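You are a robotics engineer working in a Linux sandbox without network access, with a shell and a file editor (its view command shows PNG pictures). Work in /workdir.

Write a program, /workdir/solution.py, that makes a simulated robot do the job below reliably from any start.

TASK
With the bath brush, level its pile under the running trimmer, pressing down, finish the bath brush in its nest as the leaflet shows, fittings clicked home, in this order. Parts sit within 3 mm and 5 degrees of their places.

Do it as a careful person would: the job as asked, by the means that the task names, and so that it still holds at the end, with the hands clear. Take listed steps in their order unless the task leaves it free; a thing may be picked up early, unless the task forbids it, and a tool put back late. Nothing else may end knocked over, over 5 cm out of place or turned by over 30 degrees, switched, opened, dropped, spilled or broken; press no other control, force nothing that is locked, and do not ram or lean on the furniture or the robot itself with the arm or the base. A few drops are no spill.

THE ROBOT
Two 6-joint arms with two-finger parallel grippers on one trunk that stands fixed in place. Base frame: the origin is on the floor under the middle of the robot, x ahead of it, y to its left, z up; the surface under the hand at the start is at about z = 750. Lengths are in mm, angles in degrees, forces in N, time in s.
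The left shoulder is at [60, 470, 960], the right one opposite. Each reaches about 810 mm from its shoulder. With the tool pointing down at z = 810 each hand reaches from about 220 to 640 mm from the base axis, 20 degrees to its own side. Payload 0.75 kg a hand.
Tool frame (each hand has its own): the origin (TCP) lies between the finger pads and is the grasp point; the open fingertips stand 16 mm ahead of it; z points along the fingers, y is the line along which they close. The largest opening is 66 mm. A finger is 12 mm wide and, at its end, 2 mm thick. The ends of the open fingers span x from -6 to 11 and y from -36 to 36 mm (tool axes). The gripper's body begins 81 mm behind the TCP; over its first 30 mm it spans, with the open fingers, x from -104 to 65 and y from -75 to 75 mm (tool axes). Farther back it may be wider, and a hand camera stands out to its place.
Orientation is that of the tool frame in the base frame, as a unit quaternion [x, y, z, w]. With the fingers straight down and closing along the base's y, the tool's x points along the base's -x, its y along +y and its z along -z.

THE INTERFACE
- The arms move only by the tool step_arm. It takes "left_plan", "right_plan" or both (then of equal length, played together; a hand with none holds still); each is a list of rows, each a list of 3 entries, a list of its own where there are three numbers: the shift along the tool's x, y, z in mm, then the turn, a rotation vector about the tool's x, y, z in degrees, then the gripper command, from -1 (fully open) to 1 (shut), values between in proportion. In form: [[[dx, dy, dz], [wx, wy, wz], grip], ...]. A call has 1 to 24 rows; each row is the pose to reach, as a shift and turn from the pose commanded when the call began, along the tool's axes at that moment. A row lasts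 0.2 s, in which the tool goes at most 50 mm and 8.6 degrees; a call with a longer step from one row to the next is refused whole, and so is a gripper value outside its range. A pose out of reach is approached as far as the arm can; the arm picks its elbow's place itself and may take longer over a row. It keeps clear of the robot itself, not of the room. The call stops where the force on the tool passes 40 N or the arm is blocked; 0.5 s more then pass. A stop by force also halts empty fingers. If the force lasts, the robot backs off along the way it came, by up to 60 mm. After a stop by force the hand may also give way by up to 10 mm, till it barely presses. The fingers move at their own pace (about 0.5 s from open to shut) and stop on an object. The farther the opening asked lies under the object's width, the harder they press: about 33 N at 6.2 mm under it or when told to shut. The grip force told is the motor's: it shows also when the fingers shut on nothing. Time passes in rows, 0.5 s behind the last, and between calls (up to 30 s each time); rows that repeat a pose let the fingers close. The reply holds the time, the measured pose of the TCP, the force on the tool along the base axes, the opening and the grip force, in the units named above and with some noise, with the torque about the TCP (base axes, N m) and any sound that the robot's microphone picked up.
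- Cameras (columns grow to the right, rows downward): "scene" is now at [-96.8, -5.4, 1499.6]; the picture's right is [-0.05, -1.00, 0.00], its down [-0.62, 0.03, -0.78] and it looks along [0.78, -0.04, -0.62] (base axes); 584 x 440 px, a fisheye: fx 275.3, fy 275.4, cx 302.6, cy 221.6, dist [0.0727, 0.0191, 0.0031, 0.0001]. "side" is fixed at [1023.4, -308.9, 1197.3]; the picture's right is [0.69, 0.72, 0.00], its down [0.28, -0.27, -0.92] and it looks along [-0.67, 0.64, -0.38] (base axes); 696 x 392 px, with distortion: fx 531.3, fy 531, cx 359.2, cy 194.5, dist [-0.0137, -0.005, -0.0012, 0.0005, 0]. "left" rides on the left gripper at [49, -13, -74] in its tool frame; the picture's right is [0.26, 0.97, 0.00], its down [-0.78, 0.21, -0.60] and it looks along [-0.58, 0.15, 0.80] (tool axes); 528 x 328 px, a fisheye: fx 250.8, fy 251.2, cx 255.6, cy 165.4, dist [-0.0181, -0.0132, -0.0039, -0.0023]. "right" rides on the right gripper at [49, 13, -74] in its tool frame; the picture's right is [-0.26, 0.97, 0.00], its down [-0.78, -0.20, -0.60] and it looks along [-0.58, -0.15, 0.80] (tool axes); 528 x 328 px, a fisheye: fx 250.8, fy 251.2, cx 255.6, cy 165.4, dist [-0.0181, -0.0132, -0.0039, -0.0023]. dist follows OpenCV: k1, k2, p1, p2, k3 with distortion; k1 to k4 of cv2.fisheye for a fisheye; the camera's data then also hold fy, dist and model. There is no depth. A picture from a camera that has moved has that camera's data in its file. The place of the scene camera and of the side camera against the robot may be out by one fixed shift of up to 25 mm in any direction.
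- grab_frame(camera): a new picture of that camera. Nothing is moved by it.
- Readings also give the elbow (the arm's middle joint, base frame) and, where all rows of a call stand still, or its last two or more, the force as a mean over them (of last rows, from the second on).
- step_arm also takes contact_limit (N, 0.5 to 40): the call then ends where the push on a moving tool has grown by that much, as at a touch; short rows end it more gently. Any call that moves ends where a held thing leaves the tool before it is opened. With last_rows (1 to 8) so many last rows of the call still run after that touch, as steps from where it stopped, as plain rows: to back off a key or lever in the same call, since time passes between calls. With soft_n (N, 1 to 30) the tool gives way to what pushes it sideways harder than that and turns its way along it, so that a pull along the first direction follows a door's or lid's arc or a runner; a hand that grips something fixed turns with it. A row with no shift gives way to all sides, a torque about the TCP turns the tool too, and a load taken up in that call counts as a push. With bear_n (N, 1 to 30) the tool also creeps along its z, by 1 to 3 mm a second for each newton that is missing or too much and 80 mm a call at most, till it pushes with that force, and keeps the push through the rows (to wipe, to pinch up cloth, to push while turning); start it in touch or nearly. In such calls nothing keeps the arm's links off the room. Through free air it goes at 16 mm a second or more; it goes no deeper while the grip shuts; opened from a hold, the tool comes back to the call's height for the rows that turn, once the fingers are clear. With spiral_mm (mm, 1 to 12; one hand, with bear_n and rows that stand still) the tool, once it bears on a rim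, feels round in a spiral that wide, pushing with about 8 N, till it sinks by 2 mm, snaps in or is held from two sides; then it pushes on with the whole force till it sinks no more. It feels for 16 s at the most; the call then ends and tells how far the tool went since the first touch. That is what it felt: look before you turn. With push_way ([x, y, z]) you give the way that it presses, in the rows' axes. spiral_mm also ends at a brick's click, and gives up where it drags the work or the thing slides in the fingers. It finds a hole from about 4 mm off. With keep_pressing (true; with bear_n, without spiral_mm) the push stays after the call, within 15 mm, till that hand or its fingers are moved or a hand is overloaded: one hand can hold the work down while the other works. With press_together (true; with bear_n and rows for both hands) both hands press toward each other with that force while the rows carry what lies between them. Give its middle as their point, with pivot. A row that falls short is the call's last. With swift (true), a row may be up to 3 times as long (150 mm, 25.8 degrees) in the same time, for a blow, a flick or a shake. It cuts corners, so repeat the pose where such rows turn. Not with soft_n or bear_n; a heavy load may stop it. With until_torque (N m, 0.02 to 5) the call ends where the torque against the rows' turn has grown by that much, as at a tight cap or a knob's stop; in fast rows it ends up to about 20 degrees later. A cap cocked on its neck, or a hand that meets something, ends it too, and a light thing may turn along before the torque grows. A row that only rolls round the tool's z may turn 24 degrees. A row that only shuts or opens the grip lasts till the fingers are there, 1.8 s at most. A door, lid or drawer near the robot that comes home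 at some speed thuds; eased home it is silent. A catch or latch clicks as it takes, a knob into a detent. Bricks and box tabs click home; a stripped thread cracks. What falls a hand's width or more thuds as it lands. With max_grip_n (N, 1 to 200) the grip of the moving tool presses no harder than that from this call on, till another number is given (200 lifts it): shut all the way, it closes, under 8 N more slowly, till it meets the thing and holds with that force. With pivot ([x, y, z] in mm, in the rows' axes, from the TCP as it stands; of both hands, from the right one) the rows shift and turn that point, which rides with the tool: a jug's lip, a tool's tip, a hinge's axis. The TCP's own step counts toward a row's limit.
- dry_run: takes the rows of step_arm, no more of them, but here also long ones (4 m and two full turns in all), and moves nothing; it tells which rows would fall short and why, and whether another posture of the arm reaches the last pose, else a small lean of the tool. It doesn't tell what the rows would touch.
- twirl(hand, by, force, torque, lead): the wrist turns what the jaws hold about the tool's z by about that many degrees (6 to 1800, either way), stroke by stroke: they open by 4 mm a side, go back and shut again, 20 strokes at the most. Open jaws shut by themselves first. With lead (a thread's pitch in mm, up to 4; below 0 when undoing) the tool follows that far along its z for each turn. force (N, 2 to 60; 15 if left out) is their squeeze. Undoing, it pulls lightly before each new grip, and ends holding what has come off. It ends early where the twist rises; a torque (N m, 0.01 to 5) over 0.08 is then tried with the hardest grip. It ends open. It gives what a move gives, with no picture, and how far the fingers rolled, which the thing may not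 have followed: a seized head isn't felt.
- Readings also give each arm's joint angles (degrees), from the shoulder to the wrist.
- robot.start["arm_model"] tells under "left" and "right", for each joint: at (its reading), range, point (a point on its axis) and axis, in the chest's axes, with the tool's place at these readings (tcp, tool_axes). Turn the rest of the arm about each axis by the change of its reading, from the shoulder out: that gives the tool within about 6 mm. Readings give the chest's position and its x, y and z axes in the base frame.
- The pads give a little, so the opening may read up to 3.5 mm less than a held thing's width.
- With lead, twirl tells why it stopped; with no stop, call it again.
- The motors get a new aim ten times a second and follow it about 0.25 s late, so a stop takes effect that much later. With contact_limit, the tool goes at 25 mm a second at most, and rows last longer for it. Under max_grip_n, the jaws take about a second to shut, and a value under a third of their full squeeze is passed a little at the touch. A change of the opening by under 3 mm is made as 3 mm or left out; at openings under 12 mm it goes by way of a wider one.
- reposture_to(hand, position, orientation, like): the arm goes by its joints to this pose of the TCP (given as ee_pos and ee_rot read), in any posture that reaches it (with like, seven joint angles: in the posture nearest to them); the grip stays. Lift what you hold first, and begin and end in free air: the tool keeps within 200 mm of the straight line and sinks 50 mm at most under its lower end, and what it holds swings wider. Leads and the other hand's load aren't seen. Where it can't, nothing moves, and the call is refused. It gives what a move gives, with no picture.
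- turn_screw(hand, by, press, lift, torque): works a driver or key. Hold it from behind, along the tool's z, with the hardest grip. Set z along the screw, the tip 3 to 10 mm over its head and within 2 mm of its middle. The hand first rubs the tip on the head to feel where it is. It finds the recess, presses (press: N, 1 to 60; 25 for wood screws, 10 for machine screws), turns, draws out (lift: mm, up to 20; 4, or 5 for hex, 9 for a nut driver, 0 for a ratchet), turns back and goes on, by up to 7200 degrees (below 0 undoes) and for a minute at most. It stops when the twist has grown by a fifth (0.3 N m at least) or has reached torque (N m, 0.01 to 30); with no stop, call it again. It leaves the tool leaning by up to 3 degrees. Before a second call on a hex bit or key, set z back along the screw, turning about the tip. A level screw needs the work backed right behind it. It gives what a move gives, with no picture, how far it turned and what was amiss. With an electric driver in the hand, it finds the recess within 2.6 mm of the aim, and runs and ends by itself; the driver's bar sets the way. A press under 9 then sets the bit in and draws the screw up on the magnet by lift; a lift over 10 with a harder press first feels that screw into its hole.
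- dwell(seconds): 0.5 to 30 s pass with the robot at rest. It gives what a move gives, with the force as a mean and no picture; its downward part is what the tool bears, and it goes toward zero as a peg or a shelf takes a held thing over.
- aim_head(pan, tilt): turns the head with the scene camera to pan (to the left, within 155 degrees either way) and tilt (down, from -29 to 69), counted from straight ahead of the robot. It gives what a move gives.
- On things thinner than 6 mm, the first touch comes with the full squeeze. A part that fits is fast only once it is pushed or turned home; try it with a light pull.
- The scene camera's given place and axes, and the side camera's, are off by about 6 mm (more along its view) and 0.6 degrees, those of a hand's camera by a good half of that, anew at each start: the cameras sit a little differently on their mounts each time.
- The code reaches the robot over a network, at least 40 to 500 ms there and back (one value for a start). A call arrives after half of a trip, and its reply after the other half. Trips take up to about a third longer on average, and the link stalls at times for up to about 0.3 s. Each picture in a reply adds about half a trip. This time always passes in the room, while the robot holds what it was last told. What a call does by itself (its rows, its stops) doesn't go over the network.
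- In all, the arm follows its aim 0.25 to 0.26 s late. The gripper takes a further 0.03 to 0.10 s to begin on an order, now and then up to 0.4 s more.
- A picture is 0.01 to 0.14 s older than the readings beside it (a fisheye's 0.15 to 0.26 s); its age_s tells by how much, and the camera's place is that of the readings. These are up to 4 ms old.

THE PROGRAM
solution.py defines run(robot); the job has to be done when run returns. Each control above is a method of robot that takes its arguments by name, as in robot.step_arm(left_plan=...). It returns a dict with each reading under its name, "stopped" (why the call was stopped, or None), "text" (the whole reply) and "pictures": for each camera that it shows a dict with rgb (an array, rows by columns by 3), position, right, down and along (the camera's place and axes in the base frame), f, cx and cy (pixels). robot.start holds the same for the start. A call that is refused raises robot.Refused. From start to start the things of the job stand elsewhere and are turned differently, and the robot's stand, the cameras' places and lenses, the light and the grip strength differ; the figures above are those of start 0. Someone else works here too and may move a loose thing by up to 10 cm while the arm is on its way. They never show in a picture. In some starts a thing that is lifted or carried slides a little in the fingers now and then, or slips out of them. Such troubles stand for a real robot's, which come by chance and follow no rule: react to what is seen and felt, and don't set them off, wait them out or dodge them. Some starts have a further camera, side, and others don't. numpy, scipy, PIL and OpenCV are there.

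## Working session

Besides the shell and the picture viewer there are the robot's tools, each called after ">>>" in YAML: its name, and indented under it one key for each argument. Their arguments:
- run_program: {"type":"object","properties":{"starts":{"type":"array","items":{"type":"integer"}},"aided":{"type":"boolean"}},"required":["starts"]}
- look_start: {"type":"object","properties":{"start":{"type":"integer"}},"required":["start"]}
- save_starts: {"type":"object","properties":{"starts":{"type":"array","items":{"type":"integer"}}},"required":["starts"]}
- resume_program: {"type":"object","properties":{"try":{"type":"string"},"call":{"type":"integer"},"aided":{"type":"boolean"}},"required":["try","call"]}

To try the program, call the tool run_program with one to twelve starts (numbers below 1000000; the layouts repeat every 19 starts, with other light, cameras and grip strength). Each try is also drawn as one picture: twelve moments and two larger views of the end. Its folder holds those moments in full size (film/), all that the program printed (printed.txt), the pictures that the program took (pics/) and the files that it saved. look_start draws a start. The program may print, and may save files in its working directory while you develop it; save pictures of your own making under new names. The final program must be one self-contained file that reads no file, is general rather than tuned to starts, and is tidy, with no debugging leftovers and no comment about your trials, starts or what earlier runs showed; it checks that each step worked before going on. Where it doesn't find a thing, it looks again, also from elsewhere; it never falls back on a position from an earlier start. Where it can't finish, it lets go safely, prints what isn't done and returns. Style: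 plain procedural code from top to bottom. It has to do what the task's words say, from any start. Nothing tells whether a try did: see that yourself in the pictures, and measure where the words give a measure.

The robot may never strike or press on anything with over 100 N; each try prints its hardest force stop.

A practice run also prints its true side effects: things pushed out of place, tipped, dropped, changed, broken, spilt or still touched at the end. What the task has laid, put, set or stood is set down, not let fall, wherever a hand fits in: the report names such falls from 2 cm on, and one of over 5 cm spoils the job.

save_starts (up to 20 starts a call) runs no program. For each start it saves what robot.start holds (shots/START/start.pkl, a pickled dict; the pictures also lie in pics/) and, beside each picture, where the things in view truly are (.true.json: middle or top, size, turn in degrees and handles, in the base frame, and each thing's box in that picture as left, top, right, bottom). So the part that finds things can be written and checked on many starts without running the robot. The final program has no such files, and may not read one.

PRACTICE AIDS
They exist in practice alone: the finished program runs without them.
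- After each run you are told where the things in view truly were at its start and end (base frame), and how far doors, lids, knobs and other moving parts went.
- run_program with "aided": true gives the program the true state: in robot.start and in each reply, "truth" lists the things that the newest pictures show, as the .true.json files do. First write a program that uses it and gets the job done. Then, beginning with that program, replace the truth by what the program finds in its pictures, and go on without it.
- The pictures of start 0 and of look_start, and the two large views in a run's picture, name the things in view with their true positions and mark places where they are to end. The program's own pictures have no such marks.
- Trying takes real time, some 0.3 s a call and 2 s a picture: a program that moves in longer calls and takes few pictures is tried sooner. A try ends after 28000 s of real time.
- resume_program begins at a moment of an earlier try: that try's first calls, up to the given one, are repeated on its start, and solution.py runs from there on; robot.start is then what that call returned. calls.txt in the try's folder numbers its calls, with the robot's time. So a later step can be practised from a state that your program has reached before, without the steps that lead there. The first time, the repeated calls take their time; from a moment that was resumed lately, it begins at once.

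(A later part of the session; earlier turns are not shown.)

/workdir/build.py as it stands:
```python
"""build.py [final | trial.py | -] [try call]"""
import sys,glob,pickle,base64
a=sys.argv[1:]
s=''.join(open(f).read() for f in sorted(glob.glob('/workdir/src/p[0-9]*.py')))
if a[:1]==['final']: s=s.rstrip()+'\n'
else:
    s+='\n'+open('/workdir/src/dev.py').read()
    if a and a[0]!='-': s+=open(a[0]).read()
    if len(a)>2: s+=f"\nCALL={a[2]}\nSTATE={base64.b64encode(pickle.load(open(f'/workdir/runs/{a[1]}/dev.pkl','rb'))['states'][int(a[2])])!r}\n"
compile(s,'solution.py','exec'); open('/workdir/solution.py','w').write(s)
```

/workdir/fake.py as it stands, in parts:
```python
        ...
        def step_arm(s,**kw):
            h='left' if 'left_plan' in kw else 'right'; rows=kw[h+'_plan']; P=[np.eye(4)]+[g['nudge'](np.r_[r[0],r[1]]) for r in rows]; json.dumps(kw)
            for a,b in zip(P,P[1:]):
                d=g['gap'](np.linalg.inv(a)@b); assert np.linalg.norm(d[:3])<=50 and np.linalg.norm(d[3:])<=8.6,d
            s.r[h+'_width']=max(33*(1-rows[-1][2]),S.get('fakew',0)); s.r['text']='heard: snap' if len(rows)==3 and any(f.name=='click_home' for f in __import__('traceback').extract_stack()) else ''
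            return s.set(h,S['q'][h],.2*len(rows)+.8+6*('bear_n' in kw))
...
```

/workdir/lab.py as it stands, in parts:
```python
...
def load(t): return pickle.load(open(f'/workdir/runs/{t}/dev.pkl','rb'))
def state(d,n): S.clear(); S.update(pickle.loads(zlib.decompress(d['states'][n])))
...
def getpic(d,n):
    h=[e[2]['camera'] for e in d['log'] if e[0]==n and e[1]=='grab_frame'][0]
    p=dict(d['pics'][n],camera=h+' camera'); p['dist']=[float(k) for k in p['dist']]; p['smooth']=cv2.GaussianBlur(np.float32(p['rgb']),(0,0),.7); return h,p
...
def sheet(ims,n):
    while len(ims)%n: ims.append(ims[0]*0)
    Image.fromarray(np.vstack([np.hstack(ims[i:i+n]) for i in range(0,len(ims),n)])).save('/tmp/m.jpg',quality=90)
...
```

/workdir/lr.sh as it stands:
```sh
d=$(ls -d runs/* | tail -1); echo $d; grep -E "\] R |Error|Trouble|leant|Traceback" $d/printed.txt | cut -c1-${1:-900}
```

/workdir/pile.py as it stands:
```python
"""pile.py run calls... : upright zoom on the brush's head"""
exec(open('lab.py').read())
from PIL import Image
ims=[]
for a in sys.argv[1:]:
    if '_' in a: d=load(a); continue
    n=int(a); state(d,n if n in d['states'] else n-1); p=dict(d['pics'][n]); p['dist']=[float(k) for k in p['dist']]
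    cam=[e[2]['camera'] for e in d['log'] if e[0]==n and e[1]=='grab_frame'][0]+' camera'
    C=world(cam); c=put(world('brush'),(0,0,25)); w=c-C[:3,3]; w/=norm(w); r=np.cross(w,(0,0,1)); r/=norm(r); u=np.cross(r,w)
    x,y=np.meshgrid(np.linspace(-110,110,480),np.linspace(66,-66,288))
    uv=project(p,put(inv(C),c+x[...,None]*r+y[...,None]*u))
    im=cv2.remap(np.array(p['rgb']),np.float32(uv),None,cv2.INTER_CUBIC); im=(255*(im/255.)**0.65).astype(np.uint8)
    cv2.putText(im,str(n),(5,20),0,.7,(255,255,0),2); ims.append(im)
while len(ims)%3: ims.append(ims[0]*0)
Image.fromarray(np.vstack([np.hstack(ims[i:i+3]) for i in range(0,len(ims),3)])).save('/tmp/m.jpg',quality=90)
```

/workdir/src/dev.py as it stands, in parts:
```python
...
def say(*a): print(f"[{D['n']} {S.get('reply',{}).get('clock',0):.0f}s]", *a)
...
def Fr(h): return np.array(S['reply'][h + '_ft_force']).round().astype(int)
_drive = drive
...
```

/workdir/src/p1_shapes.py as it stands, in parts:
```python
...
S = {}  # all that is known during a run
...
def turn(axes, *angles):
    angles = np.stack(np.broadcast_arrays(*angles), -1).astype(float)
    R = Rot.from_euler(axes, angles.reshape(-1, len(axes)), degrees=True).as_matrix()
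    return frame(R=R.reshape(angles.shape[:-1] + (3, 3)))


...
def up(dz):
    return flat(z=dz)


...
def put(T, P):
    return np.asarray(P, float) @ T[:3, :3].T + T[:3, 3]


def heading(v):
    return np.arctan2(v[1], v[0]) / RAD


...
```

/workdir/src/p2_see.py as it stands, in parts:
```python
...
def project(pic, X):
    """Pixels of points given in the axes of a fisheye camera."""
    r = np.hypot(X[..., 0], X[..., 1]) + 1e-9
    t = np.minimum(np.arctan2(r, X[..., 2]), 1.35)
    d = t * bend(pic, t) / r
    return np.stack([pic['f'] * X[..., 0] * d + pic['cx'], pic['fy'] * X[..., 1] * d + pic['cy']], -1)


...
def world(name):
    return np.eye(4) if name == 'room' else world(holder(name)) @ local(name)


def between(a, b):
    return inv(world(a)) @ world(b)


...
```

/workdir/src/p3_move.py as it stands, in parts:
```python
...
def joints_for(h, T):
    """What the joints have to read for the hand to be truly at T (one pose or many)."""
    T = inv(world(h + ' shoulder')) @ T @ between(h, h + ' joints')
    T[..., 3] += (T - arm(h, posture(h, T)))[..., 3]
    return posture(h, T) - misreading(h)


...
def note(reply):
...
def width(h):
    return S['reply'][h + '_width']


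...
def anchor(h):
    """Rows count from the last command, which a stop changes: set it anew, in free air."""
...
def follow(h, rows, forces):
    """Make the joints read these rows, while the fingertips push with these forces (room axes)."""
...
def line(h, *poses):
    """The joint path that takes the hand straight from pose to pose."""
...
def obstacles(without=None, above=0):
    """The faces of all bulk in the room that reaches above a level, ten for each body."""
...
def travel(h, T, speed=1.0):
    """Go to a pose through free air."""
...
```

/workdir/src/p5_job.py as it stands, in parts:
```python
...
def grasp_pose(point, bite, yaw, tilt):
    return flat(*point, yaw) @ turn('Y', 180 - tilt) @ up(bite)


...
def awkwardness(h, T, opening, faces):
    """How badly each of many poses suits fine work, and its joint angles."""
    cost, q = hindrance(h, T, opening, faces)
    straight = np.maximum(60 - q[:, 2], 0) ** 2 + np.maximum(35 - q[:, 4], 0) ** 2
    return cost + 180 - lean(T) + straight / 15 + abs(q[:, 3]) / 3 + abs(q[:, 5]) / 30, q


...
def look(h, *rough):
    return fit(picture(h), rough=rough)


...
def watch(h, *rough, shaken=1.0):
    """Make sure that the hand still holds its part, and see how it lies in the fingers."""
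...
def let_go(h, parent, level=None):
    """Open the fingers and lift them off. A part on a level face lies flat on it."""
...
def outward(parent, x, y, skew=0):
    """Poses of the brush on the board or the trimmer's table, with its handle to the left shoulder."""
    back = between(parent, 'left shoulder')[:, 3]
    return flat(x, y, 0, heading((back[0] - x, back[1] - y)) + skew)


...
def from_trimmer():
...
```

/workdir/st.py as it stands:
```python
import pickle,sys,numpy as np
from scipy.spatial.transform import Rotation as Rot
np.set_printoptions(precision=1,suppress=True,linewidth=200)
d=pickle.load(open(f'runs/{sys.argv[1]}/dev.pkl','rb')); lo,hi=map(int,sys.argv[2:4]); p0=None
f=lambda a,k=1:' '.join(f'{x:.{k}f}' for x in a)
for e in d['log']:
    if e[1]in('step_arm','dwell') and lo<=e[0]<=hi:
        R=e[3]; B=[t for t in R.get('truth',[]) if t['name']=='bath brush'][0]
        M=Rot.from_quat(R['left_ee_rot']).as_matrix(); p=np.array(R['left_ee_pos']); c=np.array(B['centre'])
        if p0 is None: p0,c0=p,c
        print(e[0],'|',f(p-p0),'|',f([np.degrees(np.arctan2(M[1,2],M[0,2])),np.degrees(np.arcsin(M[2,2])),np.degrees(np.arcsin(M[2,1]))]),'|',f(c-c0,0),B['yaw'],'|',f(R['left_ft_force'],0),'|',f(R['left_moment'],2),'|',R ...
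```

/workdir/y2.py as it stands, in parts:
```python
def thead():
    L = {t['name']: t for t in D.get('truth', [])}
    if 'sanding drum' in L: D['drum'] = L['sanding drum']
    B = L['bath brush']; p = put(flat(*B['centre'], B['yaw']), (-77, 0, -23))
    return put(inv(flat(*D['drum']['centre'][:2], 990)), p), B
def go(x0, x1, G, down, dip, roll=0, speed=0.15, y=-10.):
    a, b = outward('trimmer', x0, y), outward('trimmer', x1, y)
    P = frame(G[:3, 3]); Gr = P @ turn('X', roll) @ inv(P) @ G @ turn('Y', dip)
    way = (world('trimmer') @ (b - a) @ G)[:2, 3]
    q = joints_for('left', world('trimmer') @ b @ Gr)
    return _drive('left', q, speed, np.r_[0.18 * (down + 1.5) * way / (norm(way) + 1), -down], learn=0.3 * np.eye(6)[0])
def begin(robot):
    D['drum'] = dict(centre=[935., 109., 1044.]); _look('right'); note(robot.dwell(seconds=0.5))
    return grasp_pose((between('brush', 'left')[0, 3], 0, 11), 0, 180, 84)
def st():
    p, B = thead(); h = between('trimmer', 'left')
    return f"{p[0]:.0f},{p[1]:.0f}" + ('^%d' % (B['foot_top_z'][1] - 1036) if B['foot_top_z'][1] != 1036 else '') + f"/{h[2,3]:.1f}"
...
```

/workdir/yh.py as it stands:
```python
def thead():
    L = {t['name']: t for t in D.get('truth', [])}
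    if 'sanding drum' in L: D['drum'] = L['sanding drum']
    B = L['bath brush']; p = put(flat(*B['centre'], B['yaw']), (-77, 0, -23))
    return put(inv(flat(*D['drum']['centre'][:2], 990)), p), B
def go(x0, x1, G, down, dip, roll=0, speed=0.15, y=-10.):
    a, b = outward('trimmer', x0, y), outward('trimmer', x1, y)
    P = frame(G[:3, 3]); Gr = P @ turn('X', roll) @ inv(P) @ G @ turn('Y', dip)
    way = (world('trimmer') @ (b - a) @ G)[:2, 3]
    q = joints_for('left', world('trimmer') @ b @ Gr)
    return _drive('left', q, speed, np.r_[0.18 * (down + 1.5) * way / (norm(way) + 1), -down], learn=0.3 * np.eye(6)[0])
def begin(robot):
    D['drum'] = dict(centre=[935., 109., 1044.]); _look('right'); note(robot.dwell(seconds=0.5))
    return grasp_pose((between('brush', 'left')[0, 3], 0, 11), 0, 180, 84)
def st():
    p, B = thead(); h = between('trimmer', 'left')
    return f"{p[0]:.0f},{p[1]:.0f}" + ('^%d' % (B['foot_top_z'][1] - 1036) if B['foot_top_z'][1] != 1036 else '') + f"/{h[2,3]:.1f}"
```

```bash
cd /workdir && python st.py 048_start253 93 104; python pile.py 048_start253 117; cat sg.py | head -20; cat lab.py
```

```text
93 | 0.0 0.0 0.0 | -25.5 -6.0 -1.8 | 0 0 0 154.0 | 4 -1 0 | 0.09 0.25 0.02 | 33.2
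94 | 6.8 -18.6 4.2 | -26.1 -9.3 -1.7 | 6 -18 2 154.0 | -10 6 1 | -0.18 -0.28 0.03 | 33.2
95 | 8.7 -37.9 3.9 | -27.3 -9.5 -2.0 | 7 -40 2 153.0 | -10 6 1 | -0.07 -0.26 0.07 | 33.2
96 | 20.3 -37.8 0.4 | -27.2 -10.3 -1.7 | 18 -40 0 153.0 | -10 4 6 | -0.05 -0.16 0.00 | 33.2
97 | 30.7 -48.6 0.4 | -27.3 -10.5 -1.3 | 28 -52 0 152.0 | -11 3 5 | -0.22 -0.14 -0.30 | 33.2
98 | 38.3 -54.9 0.3 | -27.5 -11.1 -0.9 | 34 -60 0 151.0 | -25 12 7 | -0.11 -0.21 -0.91 | 33.2
99 | 43.1 -52.5 0.1 | -27.3 -10.8 -1.0 | 36 -62 0 148.0 | -17 7 5 | 0.01 -0.10 -0.42 | 33.6
100 | 46.4 -52.1 0.0 | -26.9 -10.8 -0.9 | 37 -63 0 147.0 | -17 8 5 | 0.04 -0.10 -0.61 | 34.0
101 | 49.0 -52.4 0.1 | -27.0 -10.9 -0.8 | 39 -66 0 146.0 | -13 5 6 | 0.13 0.13 -0.70 | 34.4
102 | 51.9 -52.9 -0.3 | -26.9 -10.8 -0.7 | 40 -68 0 145.0 | -19 7 6 | -0.03 -0.07 -0.72 | 34.4
103 | 58.2 -48.2 -0.2 | -26.2 -10.8 -0.4 | 43 -66 0 142.0 | -13 4 5 | 0.04 -0.17 -0.48 | 35.2
104 | 61.5 -46.9 -0.2 | -26.1 -10.7 -0.7 | 44 -67 0 141.0 | -14 5 5 | 0.07 -0.24 -0.55 | 35.6
exec(open('lab.py').read())
from b4 import machine
import bundle
LEAF=pickle.load(open('keep/leaf.pkl','rb'))
def setup(n):
    global see_fingers
    class R: start=dict(pickle.load(open(f'/workdir/shots/{n}/start.pkl','rb')),text='')
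    see_fingers=lambda h:0; wake(R); b=bundle.truth(n)['work board']
    place('board','room',flat(*b['centre'][:2],766,b['yaw'])); place('trimmer','room',machine(n)); place('leaflet','room',LEAF.get(n,flat(b['centre'][0]-90,b['centre'][1]+485,750,2)))
    for k,v in LAID_OUT.items(): place(k,'board',flat(*v))
def parts(points,along,tilt,dip,skew=0,h='left'):
    track=world('trimmer')@stations(points,8)@turn('Z',skew); balls=hand_balls(h,34); low,tall=obstacles('brush',910),obstacles('brush',1002)
    T=track@grasp_pose((along,0,12),0,180,tilt)@turn('Y',dip*np.linspace(0,1,len(track))**.5); q=joints_for(h,T); H=hand_at(h,q)
    v=[-shortfall(h,q,T),room_round(H,balls,tall),clearance(h,q,balls[:1]*(0,0,1,0),tall),room_round(H,balls[-1:],low),room_round(H,balls[:-1],low),q[:,2]]
    return ' '.join(f'{k}{x.min():.0f}@{x.argmin()}' for k,x in zip(('sh','tall','fore','cam','low','el'),v))
if __name__=='__main__':
  P=[(-76,-23),(-64,-16),(-25,-14),(38,-16)]
  for n in (0,9,1,3,12,2,14,6,17):
    setup(n); print(n,between('trimmer','left shoulder')[:2,3].round())
    for a,t in ((171,50),(171,58),(183,58),(183,70),(183,80),(189,86)): print('  ',a,t,parts(P,a,t,7))
import pickle,zlib,glob,sys,time,os
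exec(''.join(open(f).read() for f in sorted(glob.glob('/workdir/src/p[0-9]*.py'))))
np.set_printoptions(precision=2,suppress=True,linewidth=220)
def load(t): return pickle.load(open(f'/workdir/runs/{t}/dev.pkl','rb'))
def state(d,n): S.clear(); S.update(pickle.loads(zlib.decompress(d['states'][n])))
import re
from PIL import Image
def getpic(d,n):
    h=[e[2]['camera'] for e in d['log'] if e[0]==n and e[1]=='grab_frame'][0]
    p=dict(d['pics'][n],camera=h+' camera'); p['dist']=[float(k) for k in p['dist']]; p['smooth']=cv2.GaussianBlur(np.float32(p['rgb']),(0,0),.7); return h,p
def crop(p,h,W=64,H=84,k=2.5,ov=None,tag='',at=(0,0,8),img=None):
    c=project(p,put(inv(local(h+' camera')),at)); w,hh=int(W*k),int(H*k)
    M=np.array([[k,0,w/2-k*c[0]],[0,k,hh/2-k*c[1]]])
    im=cv2.warpAffine(np.array(p['rgb'] if img is None else img),M,(w,hh),flags=cv2.INTER_CUBIC); im=(255*(im/255.)**0.8).astype(np.uint8)
    if ov:
        for uv in outline(p,ov)['uv'][::2]: cv2.circle(im,tuple(np.round((uv*k+M[:,2])*8).astype(int)),3,(0,255,0),-1,cv2.LINE_AA,3)
    cv2.putText(im,tag,(3,12),0,.4,(255,255,255),1); return im
def sheet(ims,n):
    while len(ims)%n: ims.append(ims[0]*0)
    Image.fromarray(np.vstack([np.hstack(ims[i:i+n]) for i in range(0,len(ims),n)])).save('/tmp/m.jpg',quality=90)
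def lines(t,pat): return [(int(l[1:].split()[0]),l) for l in open(f'/workdir/runs/{t}/printed.txt') if re.search(pat,l)]
def runs(p): return [os.path.basename(os.path.dirname(f)) for f in sorted(glob.glob(f'/workdir/runs/{p}*/dev.pkl'))]Traceback (most recent call last):
  File "/workdir/pile.py", line 7, in <module>
    n=int(a); state(d,n if n in d['states'] else n-1); p=dict(d['pics'][n]); p['dist']=[float(k) for k in p['dist']]
                                                              ~~~~~~~~~^^^
KeyError: 117
```

```bash
cd /workdir && cat >> yh.py <<'E'
def run_to(x0, x1, G, down, dip, v, y=-8., push=None):
    n = max(int(abs(x1 - x0) / v / 0.2), 1)
    T = world('trimmer') @ outward('trimmer', np.linspace(x0, x1, n + 1)[1:], y + 0 * np.zeros(n)) @ G @ turn('Y', dip)
    f = np.sign(x1 - x0) * (0.18 * (down + 1.5) if push is None else push)
    return follow('left', joints_for('left', T), [(f, 0, -down)] * n)
E
cat yh.py > y2.py && cat >> y2.py <<'E'
def trial(robot):
    G = begin(robot)
    for a, b in ((-76, -66), (-66, -54), (-54, -42)): go(a, b, G, 6, 4, y=-8.)
    say('R', st())
    for v in (70, 70):
        ok = run_to(-42, 24, G, 6, 4, v)
        say('R', ok, st(), Fr('left'), width('left')); anchor('left')
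        run_to(24, -42, G, 3, 4, 40); say('R', st())
    run_to(-42, -76, G, 3, 4, 40); look('right')
E
python build.py y2.py 045_start253 91
```

```text
(no output)
```

>>> resume_program:
  try: "045_start253"
  call: 91
  aided: true

```text
start 253: the program ran to its end; ended at 161 s after 13 calls; force stops 1, the hardest at 40 N; side effects: none; picture: runs/049_start253/film.png
truly, at the start (base frame, mm): bath brush middle [445.0, 157.0, 789.0], turned -89.0 degrees; work board middle [394.0, 68.0, 762.0], turned -89.0 degrees; wooden grip middle [341.0, -77.0, 771.0], turned -89.0 degrees; brass rivet middle [410.0, -26.0, 780.0], turned -89.0 degrees; brass rivet middle [411.0, -76.0, 780.0], turned -89.0 degrees; brass rivet middle [411.0, -126.0, 780.0], turned -89.0 degrees; red thumb pad middle [465.0, -26.0, 776.0], turned -89.0 degrees; steel eyelet middle [466.0, -76.0, 777.0], turned -89.0 degrees; white hanging loop middle [466.0, -126.0, 784.0], turned -89.0 degrees; rough brush middle [646.0, 231.0, 911.0], turned 60.0 degrees; fibre wad middle [583.0, -62.0, 754.0]; rough brush middle [644.0, 230.0, 865.0], turned 10.0 degrees; fibre wad middle [593.0, -13.0, 754.0]; rough brush middle [598.0, 105.0, 773.0], turned 0.0 degrees; matted fibre clump middle [631.0, -89.0, 757.0], turned -90.0 degrees; rough brush middle [642.0, 229.0, 819.0], turned -40.0 degrees
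truly, at the end (base frame, mm): bath brush middle [861.0, 72.0, 1013.0], turned 127.0 degrees; work board middle [394.0, 68.0, 762.0], turned -89.0 degrees; wooden grip middle [341.0, -77.0, 771.0], turned -89.0 degrees; brass rivet middle [410.0, -26.0, 780.0], turned -89.0 degrees; brass rivet middle [411.0, -76.0, 780.0], turned -89.0 degrees; brass rivet middle [411.0, -126.0, 780.0], turned -89.0 degrees; red thumb pad middle [465.0, -26.0, 776.0], turned -89.0 degrees; steel eyelet middle [466.0, -76.0, 777.0], turned -89.0 degrees; white hanging loop middle [466.0, -126.0, 784.0], turned -89.0 degrees; rough brush middle [646.0, 231.0, 911.0], turned 60.0 degrees; clamp screw middle [772.0, 263.0, 1052.0], turned to 180.0 degrees (shut 0.0, open 180.0); dark fibre wad middle [778.0, 52.0, 1001.0]; rough brush middle [644.0, 230.0, 865.0], turned 10.0 degrees; rough brush middle [642.0, 229.0, 819.0], turned -40.0 degrees; dark fibre wad middle [907.0, 195.0, 1000.0]; rough brush middle [639.0, 228.0, 773.0], turned -90.0 degrees
truly, parts that move: clamp screw turns from 0 (shut) to 180 (open) degrees: 180 at the start, 180 to 180 on the way, 180 at the end; sanding drum turns from 0 (shut) to 360 (open) degrees: 448397 at the start, 448397 to 471178 on the way, 471178 at the end; trimmer head slides from -6 (shut) to 10 (open) mm: -0 at the start, -0 to -0 on the way, -0 at the end
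```

```bash
cd /workdir && bash lr.sh
```

```text
runs/049_start253
[96 148s] R -45,-14/10.6
[97 150s] R False -28,-96/4.2 [10 -5  0] 0.0
[99 154s] R -28,-96/7.2
[100 155s] R False -28,-96/4.2 [13 -7  0] 0.0
[102 159s] R -28,-96/6.6
```

```bash
cd /workdir && cat yh.py > y2.py && cat >> y2.py <<'E'
def trial(robot):
    G = begin(robot)
    for a, b in ((-76, -66), (-66, -54), (-54, -42)): go(a, b, G, 4, 4, y=-8.)
    go(-42, -33, G, 10, 6, y=-8.); out = []
    for x in np.arange(-33, 16, 4):
        ok = go(x, x + 4, G, 16, 8, y=-8.); out.append(f"{x + 4:.0f}:" + st() + f"F{Fr('left')[2]}")
        if not ok: out.append('STOP'); anchor('left'); break
    say('R', ' '.join(out))
E
python build.py y2.py 045_start253 91
```

```text
(no output)
```

>>> resume_program:
  try: "045_start253"
  call: 91
  aided: true

```text
start 253: the program ran to its end; ended at 175 s after 20 calls; force stops 1, the hardest at 40 N; side effects: bath brush is still touched; picture: runs/050_start253/film.png
truly, at the start (base frame, mm): bath brush middle [445.0, 157.0, 789.0], turned -89.0 degrees; work board middle [394.0, 68.0, 762.0], turned -89.0 degrees; wooden grip middle [341.0, -77.0, 771.0], turned -89.0 degrees; brass rivet middle [410.0, -26.0, 780.0], turned -89.0 degrees; brass rivet middle [411.0, -76.0, 780.0], turned -89.0 degrees; brass rivet middle [411.0, -126.0, 780.0], turned -89.0 degrees; red thumb pad middle [465.0, -26.0, 776.0], turned -89.0 degrees; steel eyelet middle [466.0, -76.0, 777.0], turned -89.0 degrees; white hanging loop middle [466.0, -126.0, 784.0], turned -89.0 degrees; rough brush middle [646.0, 231.0, 911.0], turned 60.0 degrees; fibre wad middle [583.0, -62.0, 754.0]; rough brush middle [644.0, 230.0, 865.0], turned 10.0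 degrees; fibre wad middle [593.0, -13.0, 754.0]; rough brush middle [598.0, 105.0, 773.0], turned 0.0 degrees; matted fibre clump middle [631.0, -89.0, 757.0], turned -90.0 degrees; rough brush middle [642.0, 229.0, 819.0], turned -40.0 degrees
truly, at the end (base frame, mm): bath brush middle [850.0, 128.0, 1014.0], turned 151.0 degrees; work board middle [394.0, 68.0, 762.0], turned -89.0 degrees; wooden grip middle [341.0, -77.0, 771.0], turned -89.0 degrees; brass rivet middle [410.0, -26.0, 780.0], turned -89.0 degrees; brass rivet middle [411.0, -76.0, 780.0], turned -89.0 degrees; brass rivet middle [411.0, -126.0, 780.0], turned -89.0 degrees; red thumb pad middle [465.0, -26.0, 776.0], turned -89.0 degrees; steel eyelet middle [466.0, -76.0, 777.0], turned -89.0 degrees; white hanging loop middle [466.0, -126.0, 784.0], turned -89.0 degrees; clamp screw middle [772.0, 263.0, 1052.0], turned to 180.0 degrees (shut 0.0, open 180.0); dark fibre wad middle [778.0, 52.0, 1001.0]; dark fibre wad middle [907.0, 195.0, 1000.0]; rough brush middle [646.0, 231.0, 911.0], turned 60.0 degrees; rough brush middle [644.0, 230.0, 865.0], turned 10.0 degrees; sanding drum middle [935.0, 107.0, 1044.0], turned to 526502.0 degrees (shut 0.0, open 360.0); trimmer head middle [943.0, 201.0, 1062.0], slid to -0.0 (shut -6.0, open 10.0)
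truly, parts that move: clamp screw turns from 0 (shut) to 180 (open) degrees: 180 at the start, 180 to 180 on the way, 180 at the end; sanding drum turns from 0 (shut) to 360 (open) degrees: 448397 at the start, 448397 to 526502 on the way, 526502 at the end; trimmer head slides from -6 (shut) to 10 (open) mm: -0 at the start, -0 to -0 on the way, -0 at the end
```

```bash
cd /workdir && bash lr.sh
```

```text
runs/050_start253
[111 175s] R -29:-33,-12/10.1F17 -25:-29,-12/9.8F16 -21:-25,-11/9.6F18 -17:-22,-15/9.4F17 -13:-20,-21/8.7F16 -9:-17,-21/7.1F17 -5:-18,-25/4.3F16 -1:-17,-28/3.7F17 3:-13,-27/3.7F17 7:-13,-30/3.8F16 11:-13,-26^1/3.7F17 15:-9,-23^1/3.5F17 19:-14,-25^2/4.1F1 STOP
```

```bash
cd /workdir && cat yh.py > y2.py && cat >> y2.py <<'E'
def feel(h, x, y):
    T = world('brush') @ grasp_pose((x, y, 52), 0, heading(-between('brush', h)[:, 0]), 0)
    _drive(h, line(h, T), 0.5, learn=0.15)
    note(S['robot'].step_arm(**{h + '_plan': [[[0, 0, 1.7 * k], [0, 0, 0], 1.0] for k in range(1, 25)]}, contact_limit=7))
    p = between('brush', h)[:3, 3]; S['aim'][h] = S['q'][h]; S['adrift'].add(h)
    _drive(h, line(h, up(56 - p[2]) @ world(h)), 0.4); anchor(h)
    return f"({p[0]:.0f},{p[1]:.0f}):{p[2]:.1f}"
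def trial(robot):
    G = begin(robot)
    for a, b in ((-76, -66), (-66, -54), (-54, -42), (-42, -30), (-30, -22)): go(a, b, G, 6, 4, y=-8.)
    say('R', st()); look('right')
    for a, b in ((-22, -50), (-50, -76)): go(a, b, G, 1, 2, y=-8.)
    look('right'); watch('left'); let_go('left', 'trimmer', 0); from_trimmer()
    h = 'left'; S['grip'][h] = 1.0
    yaw = np.arange(0, 360, 30); T = world('brush') @ grasp_pose((0, 0, 70), 0, yaw, 0 * yaw)
    travel(h, T[awkwardness(h, T, 0, obstacles())[0].argmin()]); look(h, 'brush')
    say('R', ' '.join(feel(h, *p) for p in ((-30, -12), (-20, -8), (-10, -4), (0, 0), (10, 4), (20, 8), (30, 12), (-8, 20), (8, -20), (55, 0))))
E
python build.py y2.py 045_start253 91
```

```text
(no output)
```

>>> resume_program:
  try: "045_start253"
  call: 91
  aided: true

```text
start 253: the program ran to its end; ended at 311 s after 94 calls; force stops 0; side effects: none; picture: runs/051_start253/film.png
truly, at the start (base frame, mm): bath brush middle [445.0, 157.0, 789.0], turned -89.0 degrees; work board middle [394.0, 68.0, 762.0], turned -89.0 degrees; wooden grip middle [341.0, -77.0, 771.0], turned -89.0 degrees; brass rivet middle [410.0, -26.0, 780.0], turned -89.0 degrees; brass rivet middle [411.0, -76.0, 780.0], turned -89.0 degrees; brass rivet middle [411.0, -126.0, 780.0], turned -89.0 degrees; red thumb pad middle [465.0, -26.0, 776.0], turned -89.0 degrees; steel eyelet middle [466.0, -76.0, 777.0], turned -89.0 degrees; white hanging loop middle [466.0, -126.0, 784.0], turned -89.0 degrees; rough brush middle [646.0, 231.0, 911.0], turned 60.0 degrees; fibre wad middle [583.0, -62.0, 754.0]; rough brush middle [644.0, 230.0, 865.0], turned 10.0 degrees; fibre wad middle [593.0, -13.0, 754.0]; rough brush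 middle [598.0, 105.0, 773.0], turned 0.0 degrees; matted fibre clump middle [631.0, -89.0, 757.0], turned -90.0 degrees; rough brush middle [642.0, 229.0, 819.0], turned -40.0 degrees
truly, at the end (base frame, mm): bath brush middle [365.0, 119.0, 789.0], turned 154.0 degrees; work board middle [394.0, 68.0, 762.0], turned -89.0 degrees; wooden grip middle [341.0, -77.0, 771.0], turned -89.0 degrees; brass rivet middle [410.0, -26.0, 780.0], turned -89.0 degrees; brass rivet middle [411.0, -76.0, 780.0], turned -89.0 degrees; brass rivet middle [411.0, -126.0, 780.0], turned -89.0 degrees; red thumb pad middle [465.0, -26.0, 776.0], turned -89.0 degrees; steel eyelet middle [466.0, -76.0, 777.0], turned -89.0 degrees; white hanging loop middle [466.0, -126.0, 784.0], turned -89.0 degrees; rough brush middle [598.0, 105.0, 773.0], turned 0.0 degrees; fibre wad middle [593.0, -13.0, 754.0]; fibre wad middle [631.0, 28.0, 755.0]; fibre wad middle [583.0, -62.0, 754.0]; rough brush middle [642.0, 229.0, 819.0], turned -40.0 degrees; rough brush middle [644.0, 230.0, 865.0], turned 10.0 degrees; rough brush middle [639.0, 228.0, 773.0], turned -90.0 degrees
truly, parts that move: clamp screw turns from 0 (shut) to 180 (open) degrees: 180 at the start, 180 to 180 on the way, 180 at the end; sanding drum turns from 0 (shut) to 360 (open) degrees: 448310 at the start, 448310 to 536611 on the way, 536611 at the end; trimmer head slides from -6 (shut) to 10 (open) mm: -0 at the start, -0 to -0 on the way, -0 at the end
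```

```bash
cd /workdir && bash lr.sh
```

```text
runs/051_start253
[98 152s] R -26,-18/10.5
[185 311s] R (-34,-10):33.6 (-25,-5):33.7 (-10,-2):43.3 (-3,4):43.6 (10,4):45.8 (18,9):45.8 (28,14):46.2 (-9,20):45.7 (3,-20):45.8 (52,4):23.8
```

```bash
cd /workdir && python - <<'E'
exec(open('lab.py').read())
d=load('051_start253'); print(list(d['pics']))
n=list(d['pics'])[-1]; state(d,n); h,p=getpic(d,n)
C=world(h+' camera'); ims=[]
for z in (44,):
    x,y=np.meshgrid(np.linspace(-60,60,600),np.linspace(60,-60,600))
    uv=project(p,put(inv(C)@world('brush'),np.stack([x,y,0*x+z],-1)))
    im=cv2.remap(np.array(p['rgb']),np.float32(uv),None,cv2.INTER_CUBIC); ims.append((255*(im/255.)**0.65).astype(np.uint8))
print(between('brush',h+' camera')[:3,3])
sheet(ims,1)
E
```

```text
[92, 99, 102, 103, 106, 110, 112, 115, 121, 124, 126, 128, 131, 133, 136, 138, 140, 143, 145]
[ 48.11  -8.52 167.37]
```

View /tmp/m.jpg

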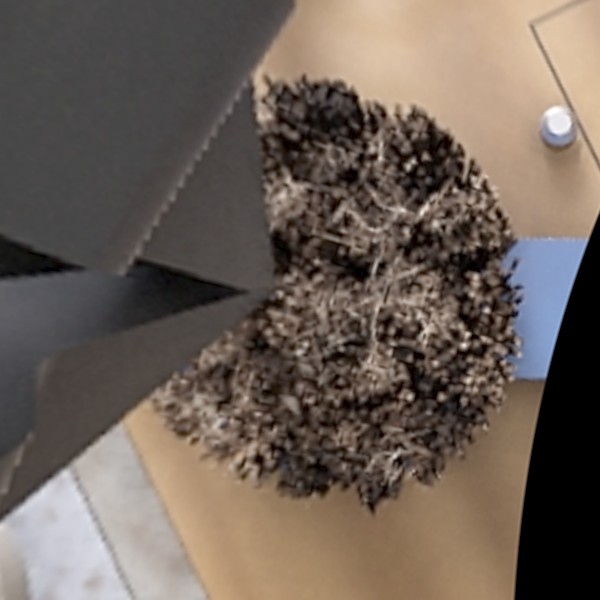

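```bash
cd /workdir && ls -d runs/044*; tail -32 runs/044_start9/solution.py | cut -c1-260; for r in runs/044_*; do echo $r; grep -v "drive\|look" $r/printed.txt | awk '{n=substr($1,2)+0} n>80' | sed -E 's/ +/ /g; s/\[ /[/g; s/ \]/]/g' | cut -c1-100 | head -6; done
```

```text
runs/044_start0
runs/044_start234
runs/044_start236
runs/044_start237
runs/044_start6
runs/044_start9
def trial(robot):
    say(os.getcwd())
    wake(robot); survey(); to_trimmer()
    G, track = plan_stroke(); tilt = 180 - lean(G); G = grasp_pose((171, 0, 12), 0, 180, tilt)
    take('left', 'brush', G, above=25)
    S['grip']['right'] = -1.0
    travel('right', viewpoint('right', put(world('trimmer'), (-40, 0, 20)), range(50, 91, 10), (8, 14), range(260, 461, 40))[1])
    look('right', 'trimmer', 'left')
    drum = [t for t in D['truth'] if t['name'] == 'sanding drum'][0]['centre']
    def head():
        B = [t for t in D['truth'] if t['name'] == 'bath brush'][0]
        return np.array(B['centre'][:2]) - drum[:2] - 77 * np.array([np.cos(B['yaw'] * RAD), np.sin(B['yaw'] * RAD)]), B
    def go(x, y, p, pitch=0, z=0):
        T = up(z) @ world('trimmer') @ outward('trimmer', x, y) @ grasp_pose((171, 0, 12), 0, 180, tilt + pitch)
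        ok = _drive('left', joints_for('left', T)[None], 0.15, (0, 0, -p)); hd, B = head()
        m = put(inv(flat(*T[:3, 3], heading(T[:, 2]))), tip('left'))
        say('GO', x, p, pitch, z, 'head', hd.round(), 'z', B['centre'][2] - 1013, 'yaw', B['yaw'], 't', B['tilt'], 'len', round(norm(hd + drum[:2] - tip('left')[:2])), 'miss', m, Fr('left'), width('left'))
        if not ok: anchor('left')
        return ok
    slide(track[:3], G, 0.5)
    p = 10 if tuple(np.round(robot.start['pictures']['scene']['position'], 1)) in HI else 0.5
    go(-60, -16, 0.5); go(-60, -16, p); go(-45, -14, p); go(-32, -12, p)
    fixes = [(p, 0, 0), (16, 0, 0), (8, 5, 0), (8, -5, 0), (0, 0, 3)]; now = (p, 0, 0); x = -32; seen = [head()[0][0]] * 2
    while head()[0][0] < 20 and x < 45:
        x += 4; ok = go(x, -12 + max(x + 20, 0) * 0.7, *now); seen.append(head()[0][0])
        if not ok or (len(seen) > 3 and seen[-1] - seen[-3] < 3):
            say('STALL'); look('right')
            x -= 40; go(x, -12, min(now[0], 8)); look('right')
            if not fixes: return
            now = fixes.pop(0); go(x, -12, *now); x += 24; go(x, -12 + max(x + 20, 0) * 0.7, *now); seen = [head()[0][0]] * 2
    look('right'); go(-60, -12, 3); look('right'); go(-25, -12, 8); go(5, -4, 8); go(22, 10, 8)
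HI = [(-127.7, -7.1, 1460.7), (-140.4, -8.4, 1451.4), (-123.0, -17.1, 1466.2), (-142.8, 19.3, 1451.4)]
runs/044_start0
runs/044_start234
runs/044_start236
runs/044_start237
[81 124s] GO -24 10 0 0 head [-33. -28.] z 0.0 yaw 155.0 t 0 len 175 miss [0.3 -9.5 -1.5] [-7 0 12] 
[82 126s] GO -20 10 0 0 head [-28. -27.] z 0.0 yaw 155.0 t 0 len 175 miss [0.9 -9.2 -1.7] [-6 1 10] 
[83 128s] GO -16 10 0 0 head [-26. -27.] z 0.0 yaw 155.0 t 0 len 175 miss [0.4 -11. -1.6] [-6 0 12] 
[84 129s] GO -12 10 0 0 head [-24. -26.] z 0.0 yaw 155.0 t 0 len 174 miss [-0. -13. -1.9] [-7 0 12] 
[85 131s] GO -8 10 0 0 head [-19. -22.] z 0.0 yaw 156.0 t 0 len 175 miss [0.5 -12.6 -1.9] [-3 0 10] 
[86 133s] GO -4 10 0 0 head [-20. -26.] z 0.0 yaw 154.0 t 0 len 173 miss [-0.3 -14.6 -2.6] [-10 1 11
runs/044_start6
runs/044_start9
[81 124s] GO -24 0.5 0 0 head [-27. -16.] z 0.0 yaw 156.0 t 0 len 174 miss [0.3 -1.9 -0.3] [-8 3 0] 
[82 126s] GO -20 0.5 0 0 head [-22. -17.] z 1.0 yaw 156.0 t 0 len 175 miss [1.1 -2. 0.2] [-7 2 0] 33
[83 127s] GO -16 0.5 0 0 head [-22. -18.] z 1.0 yaw 155.0 t 0 len 173 miss [0.5 -2.3 0.3] [-8 3 1] 3
[84 129s] GO -12 0.5 0 0 head [-21. -16.] z 1.0 yaw 154.0 t 1 len 171 miss [0.9 -2.4 0.5] [-8 3 1] 3
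[84 129s] STALL
[86 132s] GO -52 0.5 0 0 head [-58. -17.] z 2.0 yaw 153.0 t 1 len 171 miss [0.5 1.9 2.6] [9 -4 -4] 3
```

```bash
cd /workdir && for r in 237 9; do echo $r; grep -E "GO|STALL|TEXT" runs/044_start$r/printed.txt | sed -E 's/ +/ /g; s/\[ /[/g; s/ \]/]/g' | awk '/STALL/{print "";next} /TEXT/{printf "STOP ";next} {gsub(/[\[\].]/,"",$9); gsub(/[\[\].]/,"",$10); k=$5" "$6; if(k!=l)printf "<%s> ",k; l=k; printf "%s,%s(z%d,t%s,L%s) ", $9,$10,$12,$16,$18}'; echo; done
```

```text
237
<0.5 0> -64,-22(z0,t0,L175) <10 0> -64,-21(z0,t0,L175) -52,-27(z0,t0,L175) -41,-28(z0,t0,L174) -37,-28(z0,t0,L174) -33,-28(z0,t0,L175) -28,-27(z0,t0,L175) -26,-27(z0,t0,L175) -24,-26(z0,t0,L174) -19,-22(z0,t0,L175) -20,-26(z0,t0,L173) -18,-23(z0,t0,L173) 
<8 0> -47,-17(z0,t0,L174) <10 0> -47,-17(z0,t0,L174) -24,-21(z0,t0,L173) -22,-21(z0,t0,L173) -18,-19(z0,t0,L173) -22,-19(z0,t0,L169) 
<8 0> -54,-14(z0,t0,L169) <16 0> -55,-14(z0,t0,L169) -33,-20(z0,t0,L170) -30,-19(z0,t0,L169) -27,-20(z0,t0,L170) -24,-16(z0,t0,L169) -22,-16(z0,t0,L169) -21,-15(z0,t1,L168) -20,-15(z0,t0,L169) 
<8 0> -46,-10(z0,t0,L170) <8 5> -45,-11(z2,t2,L169) -26,-15(z2,t1,L169) -26,-16(z3,t1,L169) STOP -25,-16(z3,t1,L169) 
<8 0> -53,-9(z0,t0,L169) <8 -5> -54,-9(z0,t0,L169) -31,-15(z0,t0,L170) -28,-13(z0,t0,L169) -25,-13(z0,t0,L169) -21,-12(z0,t0,L169) -18,-10(z0,t0,L169) -15,-9(z0,t0,L169) -10,-8(z0,t0,L170) -7,-3(z0,t0,L169) -6,-3(z0,t0,L169) -4,-2(z0,t1,L169) 0,-1(z1,t1,L169) 3,-1(z1,t1,L169) 10,3(z1,t1,L170) 12,3(z1,t1,L169) 15,4(z1,t1,L169) 18,5(z1,t1,L169) 22,6(z1,t1,L169) <3 0> -70,-10(z4,t3,L169) <8 0> -37,-17(z0,t0,L170) STOP -21,-17(z2,t1,L170) STOP -15,-14(z3,t1,L169) 
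9
<0.5 0> -60,-18(z1,t0,L175) -61,-19(z1,t0,L175) -48,-20(z1,t0,L175) -36,-22(z1,t0,L175) -30,-16(z1,t1,L175) -27,-16(z0,t0,L174) -22,-17(z1,t0,L175) -22,-18(z1,t0,L173) -21,-16(z1,t1,L171) 
-58,-17(z2,t1,L171) -60,-18(z1,t1,L170) -36,-19(z1,t1,L171) -33,-19(z1,t1,L170) -29,-19(z1,t1,L170) -24,-16(z1,t1,L170) -20,-14(z1,t1,L171) -19,-14(z1,t1,L170) -18,-2(z1,t1,L164) 
-57,-14(z1,t1,L164) <16 0> -59,-14(z0,t0,L163) -36,-18(z0,t0,L163) -34,-18(z0,t0,L163) -30,-16(z0,t0,L164) -27,-14(z0,t0,L163) -24,-14(z0,t0,L164) -23,-13(z0,t0,L163) -23,-13(z0,t0,L162) 
<8 0> -47,-6(z0,t0,L164) <8 5> -47,-10(z0,t0,L163) -30,-11(z1,t1,L163) -30,-12(z1,t1,L163) STOP -29,-11(z2,t1,L163) 
<8 0> -56,-5(z0,t0,L163) <8 -5> -56,-6(z0,t0,L163) -32,-10(z0,t0,L163) -30,-10(z0,t0,L163) -27,-11(z0,t0,L163) -23,-9(z0,t0,L164) -19,-6(z0,t0,L163) -16,-4(z0,t0,L163) -13,-2(z0,t0,L163) -10,-1(z0,t0,L163) -7,0(z0,t0,L163) -3,2(z0,t0,L163) 2,4(z0,t0,L163) 7,9(z0,t0,L164) 10,10(z0,t0,L163) 14,14(z0,t0,L163) 18,16(z0,t0,L163) 21,20(z0,t0,L163) <3 0> -71,-5(z2,t1,L163) <8 0> -40,-13(z0,t0,L163) STOP -19,-10(z2,t1,L163) 1,-8(z3,t2,L163) 
```

```bash
cd /workdir && cat yh.py > y2.py && cat >> y2.py <<'E'
def trial(robot):
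    G = begin(robot)
    for a, b, y in ((-76, -70, -3.), (-70, -62, 3.), (-62, -52, 7.), (-52, -42, 7.), (-42, -33, 7.)): go(a, b, G, 4, 4, y=y)
    out = []
    for x in np.arange(-33, 26, 4):
        ok = go(x, x + 4, G, 5, 5, y=7.); out.append(f"{x + 4:.0f}:" + st())
        if not ok: out.append('STOP'); anchor('left'); break
    say('R', ' '.join(out)); look('right')
E
python build.py y2.py 045_start253 91
```

```text
(no output)
```

>>> resume_program:
  try: "045_start253"
  call: 91
  aided: true

```text
start 253: the program ran to its end; ended at 179 s after 23 calls; force stops 0; side effects: bath brush is still touched; picture: runs/052_start253/film.png
truly, at the start (base frame, mm): bath brush middle [445.0, 157.0, 789.0], turned -89.0 degrees; work board middle [394.0, 68.0, 762.0], turned -89.0 degrees; wooden grip middle [341.0, -77.0, 771.0], turned -89.0 degrees; brass rivet middle [410.0, -26.0, 780.0], turned -89.0 degrees; brass rivet middle [411.0, -76.0, 780.0], turned -89.0 degrees; brass rivet middle [411.0, -126.0, 780.0], turned -89.0 degrees; red thumb pad middle [465.0, -26.0, 776.0], turned -89.0 degrees; steel eyelet middle [466.0, -76.0, 777.0], turned -89.0 degrees; white hanging loop middle [466.0, -126.0, 784.0], turned -89.0 degrees; rough brush middle [646.0, 231.0, 911.0], turned 60.0 degrees; fibre wad middle [583.0, -62.0, 754.0]; rough brush middle [644.0, 230.0, 865.0], turned 10.0 degrees; fibre wad middle [593.0, -13.0, 754.0]; rough brush middle [598.0, 105.0, 773.0], turned 0.0 degrees; matted fibre clump middle [631.0, -89.0, 757.0], turned -90.0 degrees; rough brush middle [642.0, 229.0, 819.0], turned -40.0 degrees
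truly, at the end (base frame, mm): bath brush middle [862.0, 145.0, 1013.0], turned 154.0 degrees; work board middle [394.0, 68.0, 762.0], turned -89.0 degrees; wooden grip middle [341.0, -77.0, 771.0], turned -89.0 degrees; brass rivet middle [410.0, -26.0, 780.0], turned -89.0 degrees; brass rivet middle [411.0, -76.0, 780.0], turned -89.0 degrees; brass rivet middle [411.0, -126.0, 780.0], turned -89.0 degrees; red thumb pad middle [465.0, -26.0, 776.0], turned -89.0 degrees; steel eyelet middle [466.0, -76.0, 777.0], turned -89.0 degrees; white hanging loop middle [466.0, -126.0, 784.0], turned -89.0 degrees; clamp screw middle [772.0, 263.0, 1052.0], turned to 180.0 degrees (shut 0.0, open 180.0); dark fibre wad middle [778.0, 52.0, 1001.0]; dark fibre wad middle [907.0, 195.0, 1000.0]; rough brush middle [646.0, 231.0, 911.0], turned 60.0 degrees; trimmer head middle [943.0, 201.0, 1062.0], slid to -0.0 (shut -6.0, open 10.0); sanding drum middle [935.0, 107.0, 1044.0], turned to 535775.8 degrees (shut 0.0, open 360.0); rough brush middle [644.0, 230.0, 865.0], turned 10.0 degrees
truly, parts that move: clamp screw turns from 0 (shut) to 180 (open) degrees: 180 at the start, 180 to 180 on the way, 180 at the end; trimmer head slides from -6 (shut) to 10 (open) mm: -0 at the start, -0 to -0 on the way, -0 at the end; sanding drum turns from 0 (shut) to 360 (open) degrees: 491856 at the start, 491856 to 535776 on the way, 535776 at the end
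```

```bash
cd /workdir && bash lr.sh
```

```text
runs/052_start253
[113 178s] R -29:-32,-1/10.5 -25:-28,1/10.4 -21:-23,2/10.3 -17:-20,-4/10.3 -13:-17,-4/10.1 -9:-14,-9/10.2 -5:-11,-6/9.8 -1:-11,-1/9.3 3:-6,0/9.2 7:-9,6/6.6 11:-5,6/6.5 15:-0,7/6.8 19:4,7/6.6 23:-9,4/6.3 27:-5,4/6.1
```

```bash
cd /workdir && sed -i "s/roll=0, speed=0.15, y=-10.):/roll=0, speed=0.15, y=-10., skew=0):/; s/x0, y)/x0, y, skew)/; s/x1, y)/x1, y, skew)/" yh.py && cat yh.py > y2.py && cat >> y2.py <<'E'
def trial(robot):
    G = begin(robot)
    for a, b, k in ((-76, -72, 2), (-72, -68, 5), (-68, -62, 8), (-62, -56, 11), (-56, -50, 14), (-50, -42, 15), (-42, -33, 15)): go(a, b, G, 4, 5 + k * 0.7, y=-8., skew=k)
    out = []
    for x in np.arange(-33, 16, 4):
        ok = go(x, x + 4, G, 5, 16, y=-8., skew=15); out.append(f"{x + 4:.0f}:" + st())
        if not ok: out.append('STOP'); anchor('left'); break
    say('R', ' '.join(out), thead()[1]['yaw'], S['q']['left']); look('right')
E
python build.py y2.py 045_start253 91
```

```text
(no output)
```

>>> resume_program:
  try: "045_start253"
  call: 91
  aided: true

```text
start 253: the program ran to its end; ended at 209 s after 27 calls; force stops 0; side effects: bath brush is still touched; picture: runs/053_start253/film.png
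truly, at the start (base frame, mm): bath brush middle [445.0, 157.0, 789.0], turned -89.0 degrees; work board middle [394.0, 68.0, 762.0], turned -89.0 degrees; wooden grip middle [341.0, -77.0, 771.0], turned -89.0 degrees; brass rivet middle [410.0, -26.0, 780.0], turned -89.0 degrees; brass rivet middle [411.0, -76.0, 780.0], turned -89.0 degrees; brass rivet middle [411.0, -126.0, 780.0], turned -89.0 degrees; red thumb pad middle [465.0, -26.0, 776.0], turned -89.0 degrees; steel eyelet middle [466.0, -76.0, 777.0], turned -89.0 degrees; white hanging loop middle [466.0, -126.0, 784.0], turned -89.0 degrees; rough brush middle [646.0, 231.0, 911.0], turned 60.0 degrees; fibre wad middle [583.0, -62.0, 754.0]; rough brush middle [644.0, 230.0, 865.0], turned 10.0 degrees; fibre wad middle [593.0, -13.0, 754.0]; rough brush middle [598.0, 105.0, 773.0], turned 0.0 degrees; matted fibre clump middle [631.0, -89.0, 757.0], turned -90.0 degrees; rough brush middle [642.0, 229.0, 819.0], turned -40.0 degrees
truly, at the end (base frame, mm): bath brush middle [856.0, 116.0, 1013.0], turned 172.0 degrees; work board middle [394.0, 68.0, 762.0], turned -89.0 degrees; wooden grip middle [341.0, -77.0, 771.0], turned -89.0 degrees; brass rivet middle [410.0, -26.0, 780.0], turned -89.0 degrees; brass rivet middle [411.0, -76.0, 780.0], turned -89.0 degrees; brass rivet middle [411.0, -126.0, 780.0], turned -89.0 degrees; red thumb pad middle [465.0, -26.0, 776.0], turned -89.0 degrees; steel eyelet middle [466.0, -76.0, 777.0], turned -89.0 degrees; white hanging loop middle [466.0, -126.0, 784.0], turned -89.0 degrees; dark fibre wad middle [760.0, 5.0, 1001.0]; clamp screw middle [772.0, 263.0, 1052.0], turned to 180.0 degrees (shut 0.0, open 180.0); rough brush middle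 [646.0, 231.0, 911.0], turned 60.0 degrees; dark fibre wad middle [907.0, 195.0, 1000.0]; sanding drum middle [935.0, 107.0, 1044.0], turned to 624624.1 degrees (shut 0.0, open 360.0); rough brush middle [644.0, 230.0, 865.0], turned 10.0 degrees; trimmer head middle [943.0, 201.0, 1062.0], slid to -0.0 (shut -6.0, open 10.0)
truly, parts that move: clamp screw turns from 0 (shut) to 180 (open) degrees: 180 at the start, 180 to 180 on the way, 180 at the end; sanding drum turns from 0 (shut) to 360 (open) degrees: 561149 at the start, 561149 to 624624 on the way, 624624 at the end; trimmer head slides from -6 (shut) to 10 (open) mm: -0 at the start, -0 to -0 on the way, -0 at the end
```

```bash
cd /workdir && bash lr.sh
```

```text
runs/053_start253
[117 209s] R -29:-41,-17/8.5 -25:-38,-17/8.4 -21:-33,-14/8.4 -17:-29,-14/8.4 -13:-25,-14/8.1 -9:-21,-14/8.5 -5:-17,-14/8.5 -1:-13,-12/8.3 3:-9,-11/8.3 7:-5,-10/8.3 11:-5,-10/8.2 15:-3,-10/8.3 19:-3,-2/8.4 172.0 [ 31.9  61.2  22.7 -39.2  37.4  44.2]
```

```bash
cd /workdir && cat yh.py > y2.py && cat >> y2.py <<'E'
def trial(robot):
    G = begin(robot)
    for a, b, k in ((-76, -72, 2), (-72, -68, 5), (-68, -62, 8), (-62, -56, 11), (-56, -50, 14), (-50, -42, 15), (-42, -33, 15)): go(a, b, G, 4, 5 + k * 0.7, y=-14., skew=2)
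    out = []
    for x in np.arange(-33, 24, 4):
        ok = go(x, x + 4, G, 5, 16, y=-14., skew=2); out.append(f"{x + 4:.0f}:" + st())
        if not ok: out.append('STOP'); anchor('left'); break
    say('R', ' '.join(out), thead()[1]['yaw'], S['q']['left']); look('right')
E
python build.py y2.py 045_start253 91
```

```text
(no output)
```

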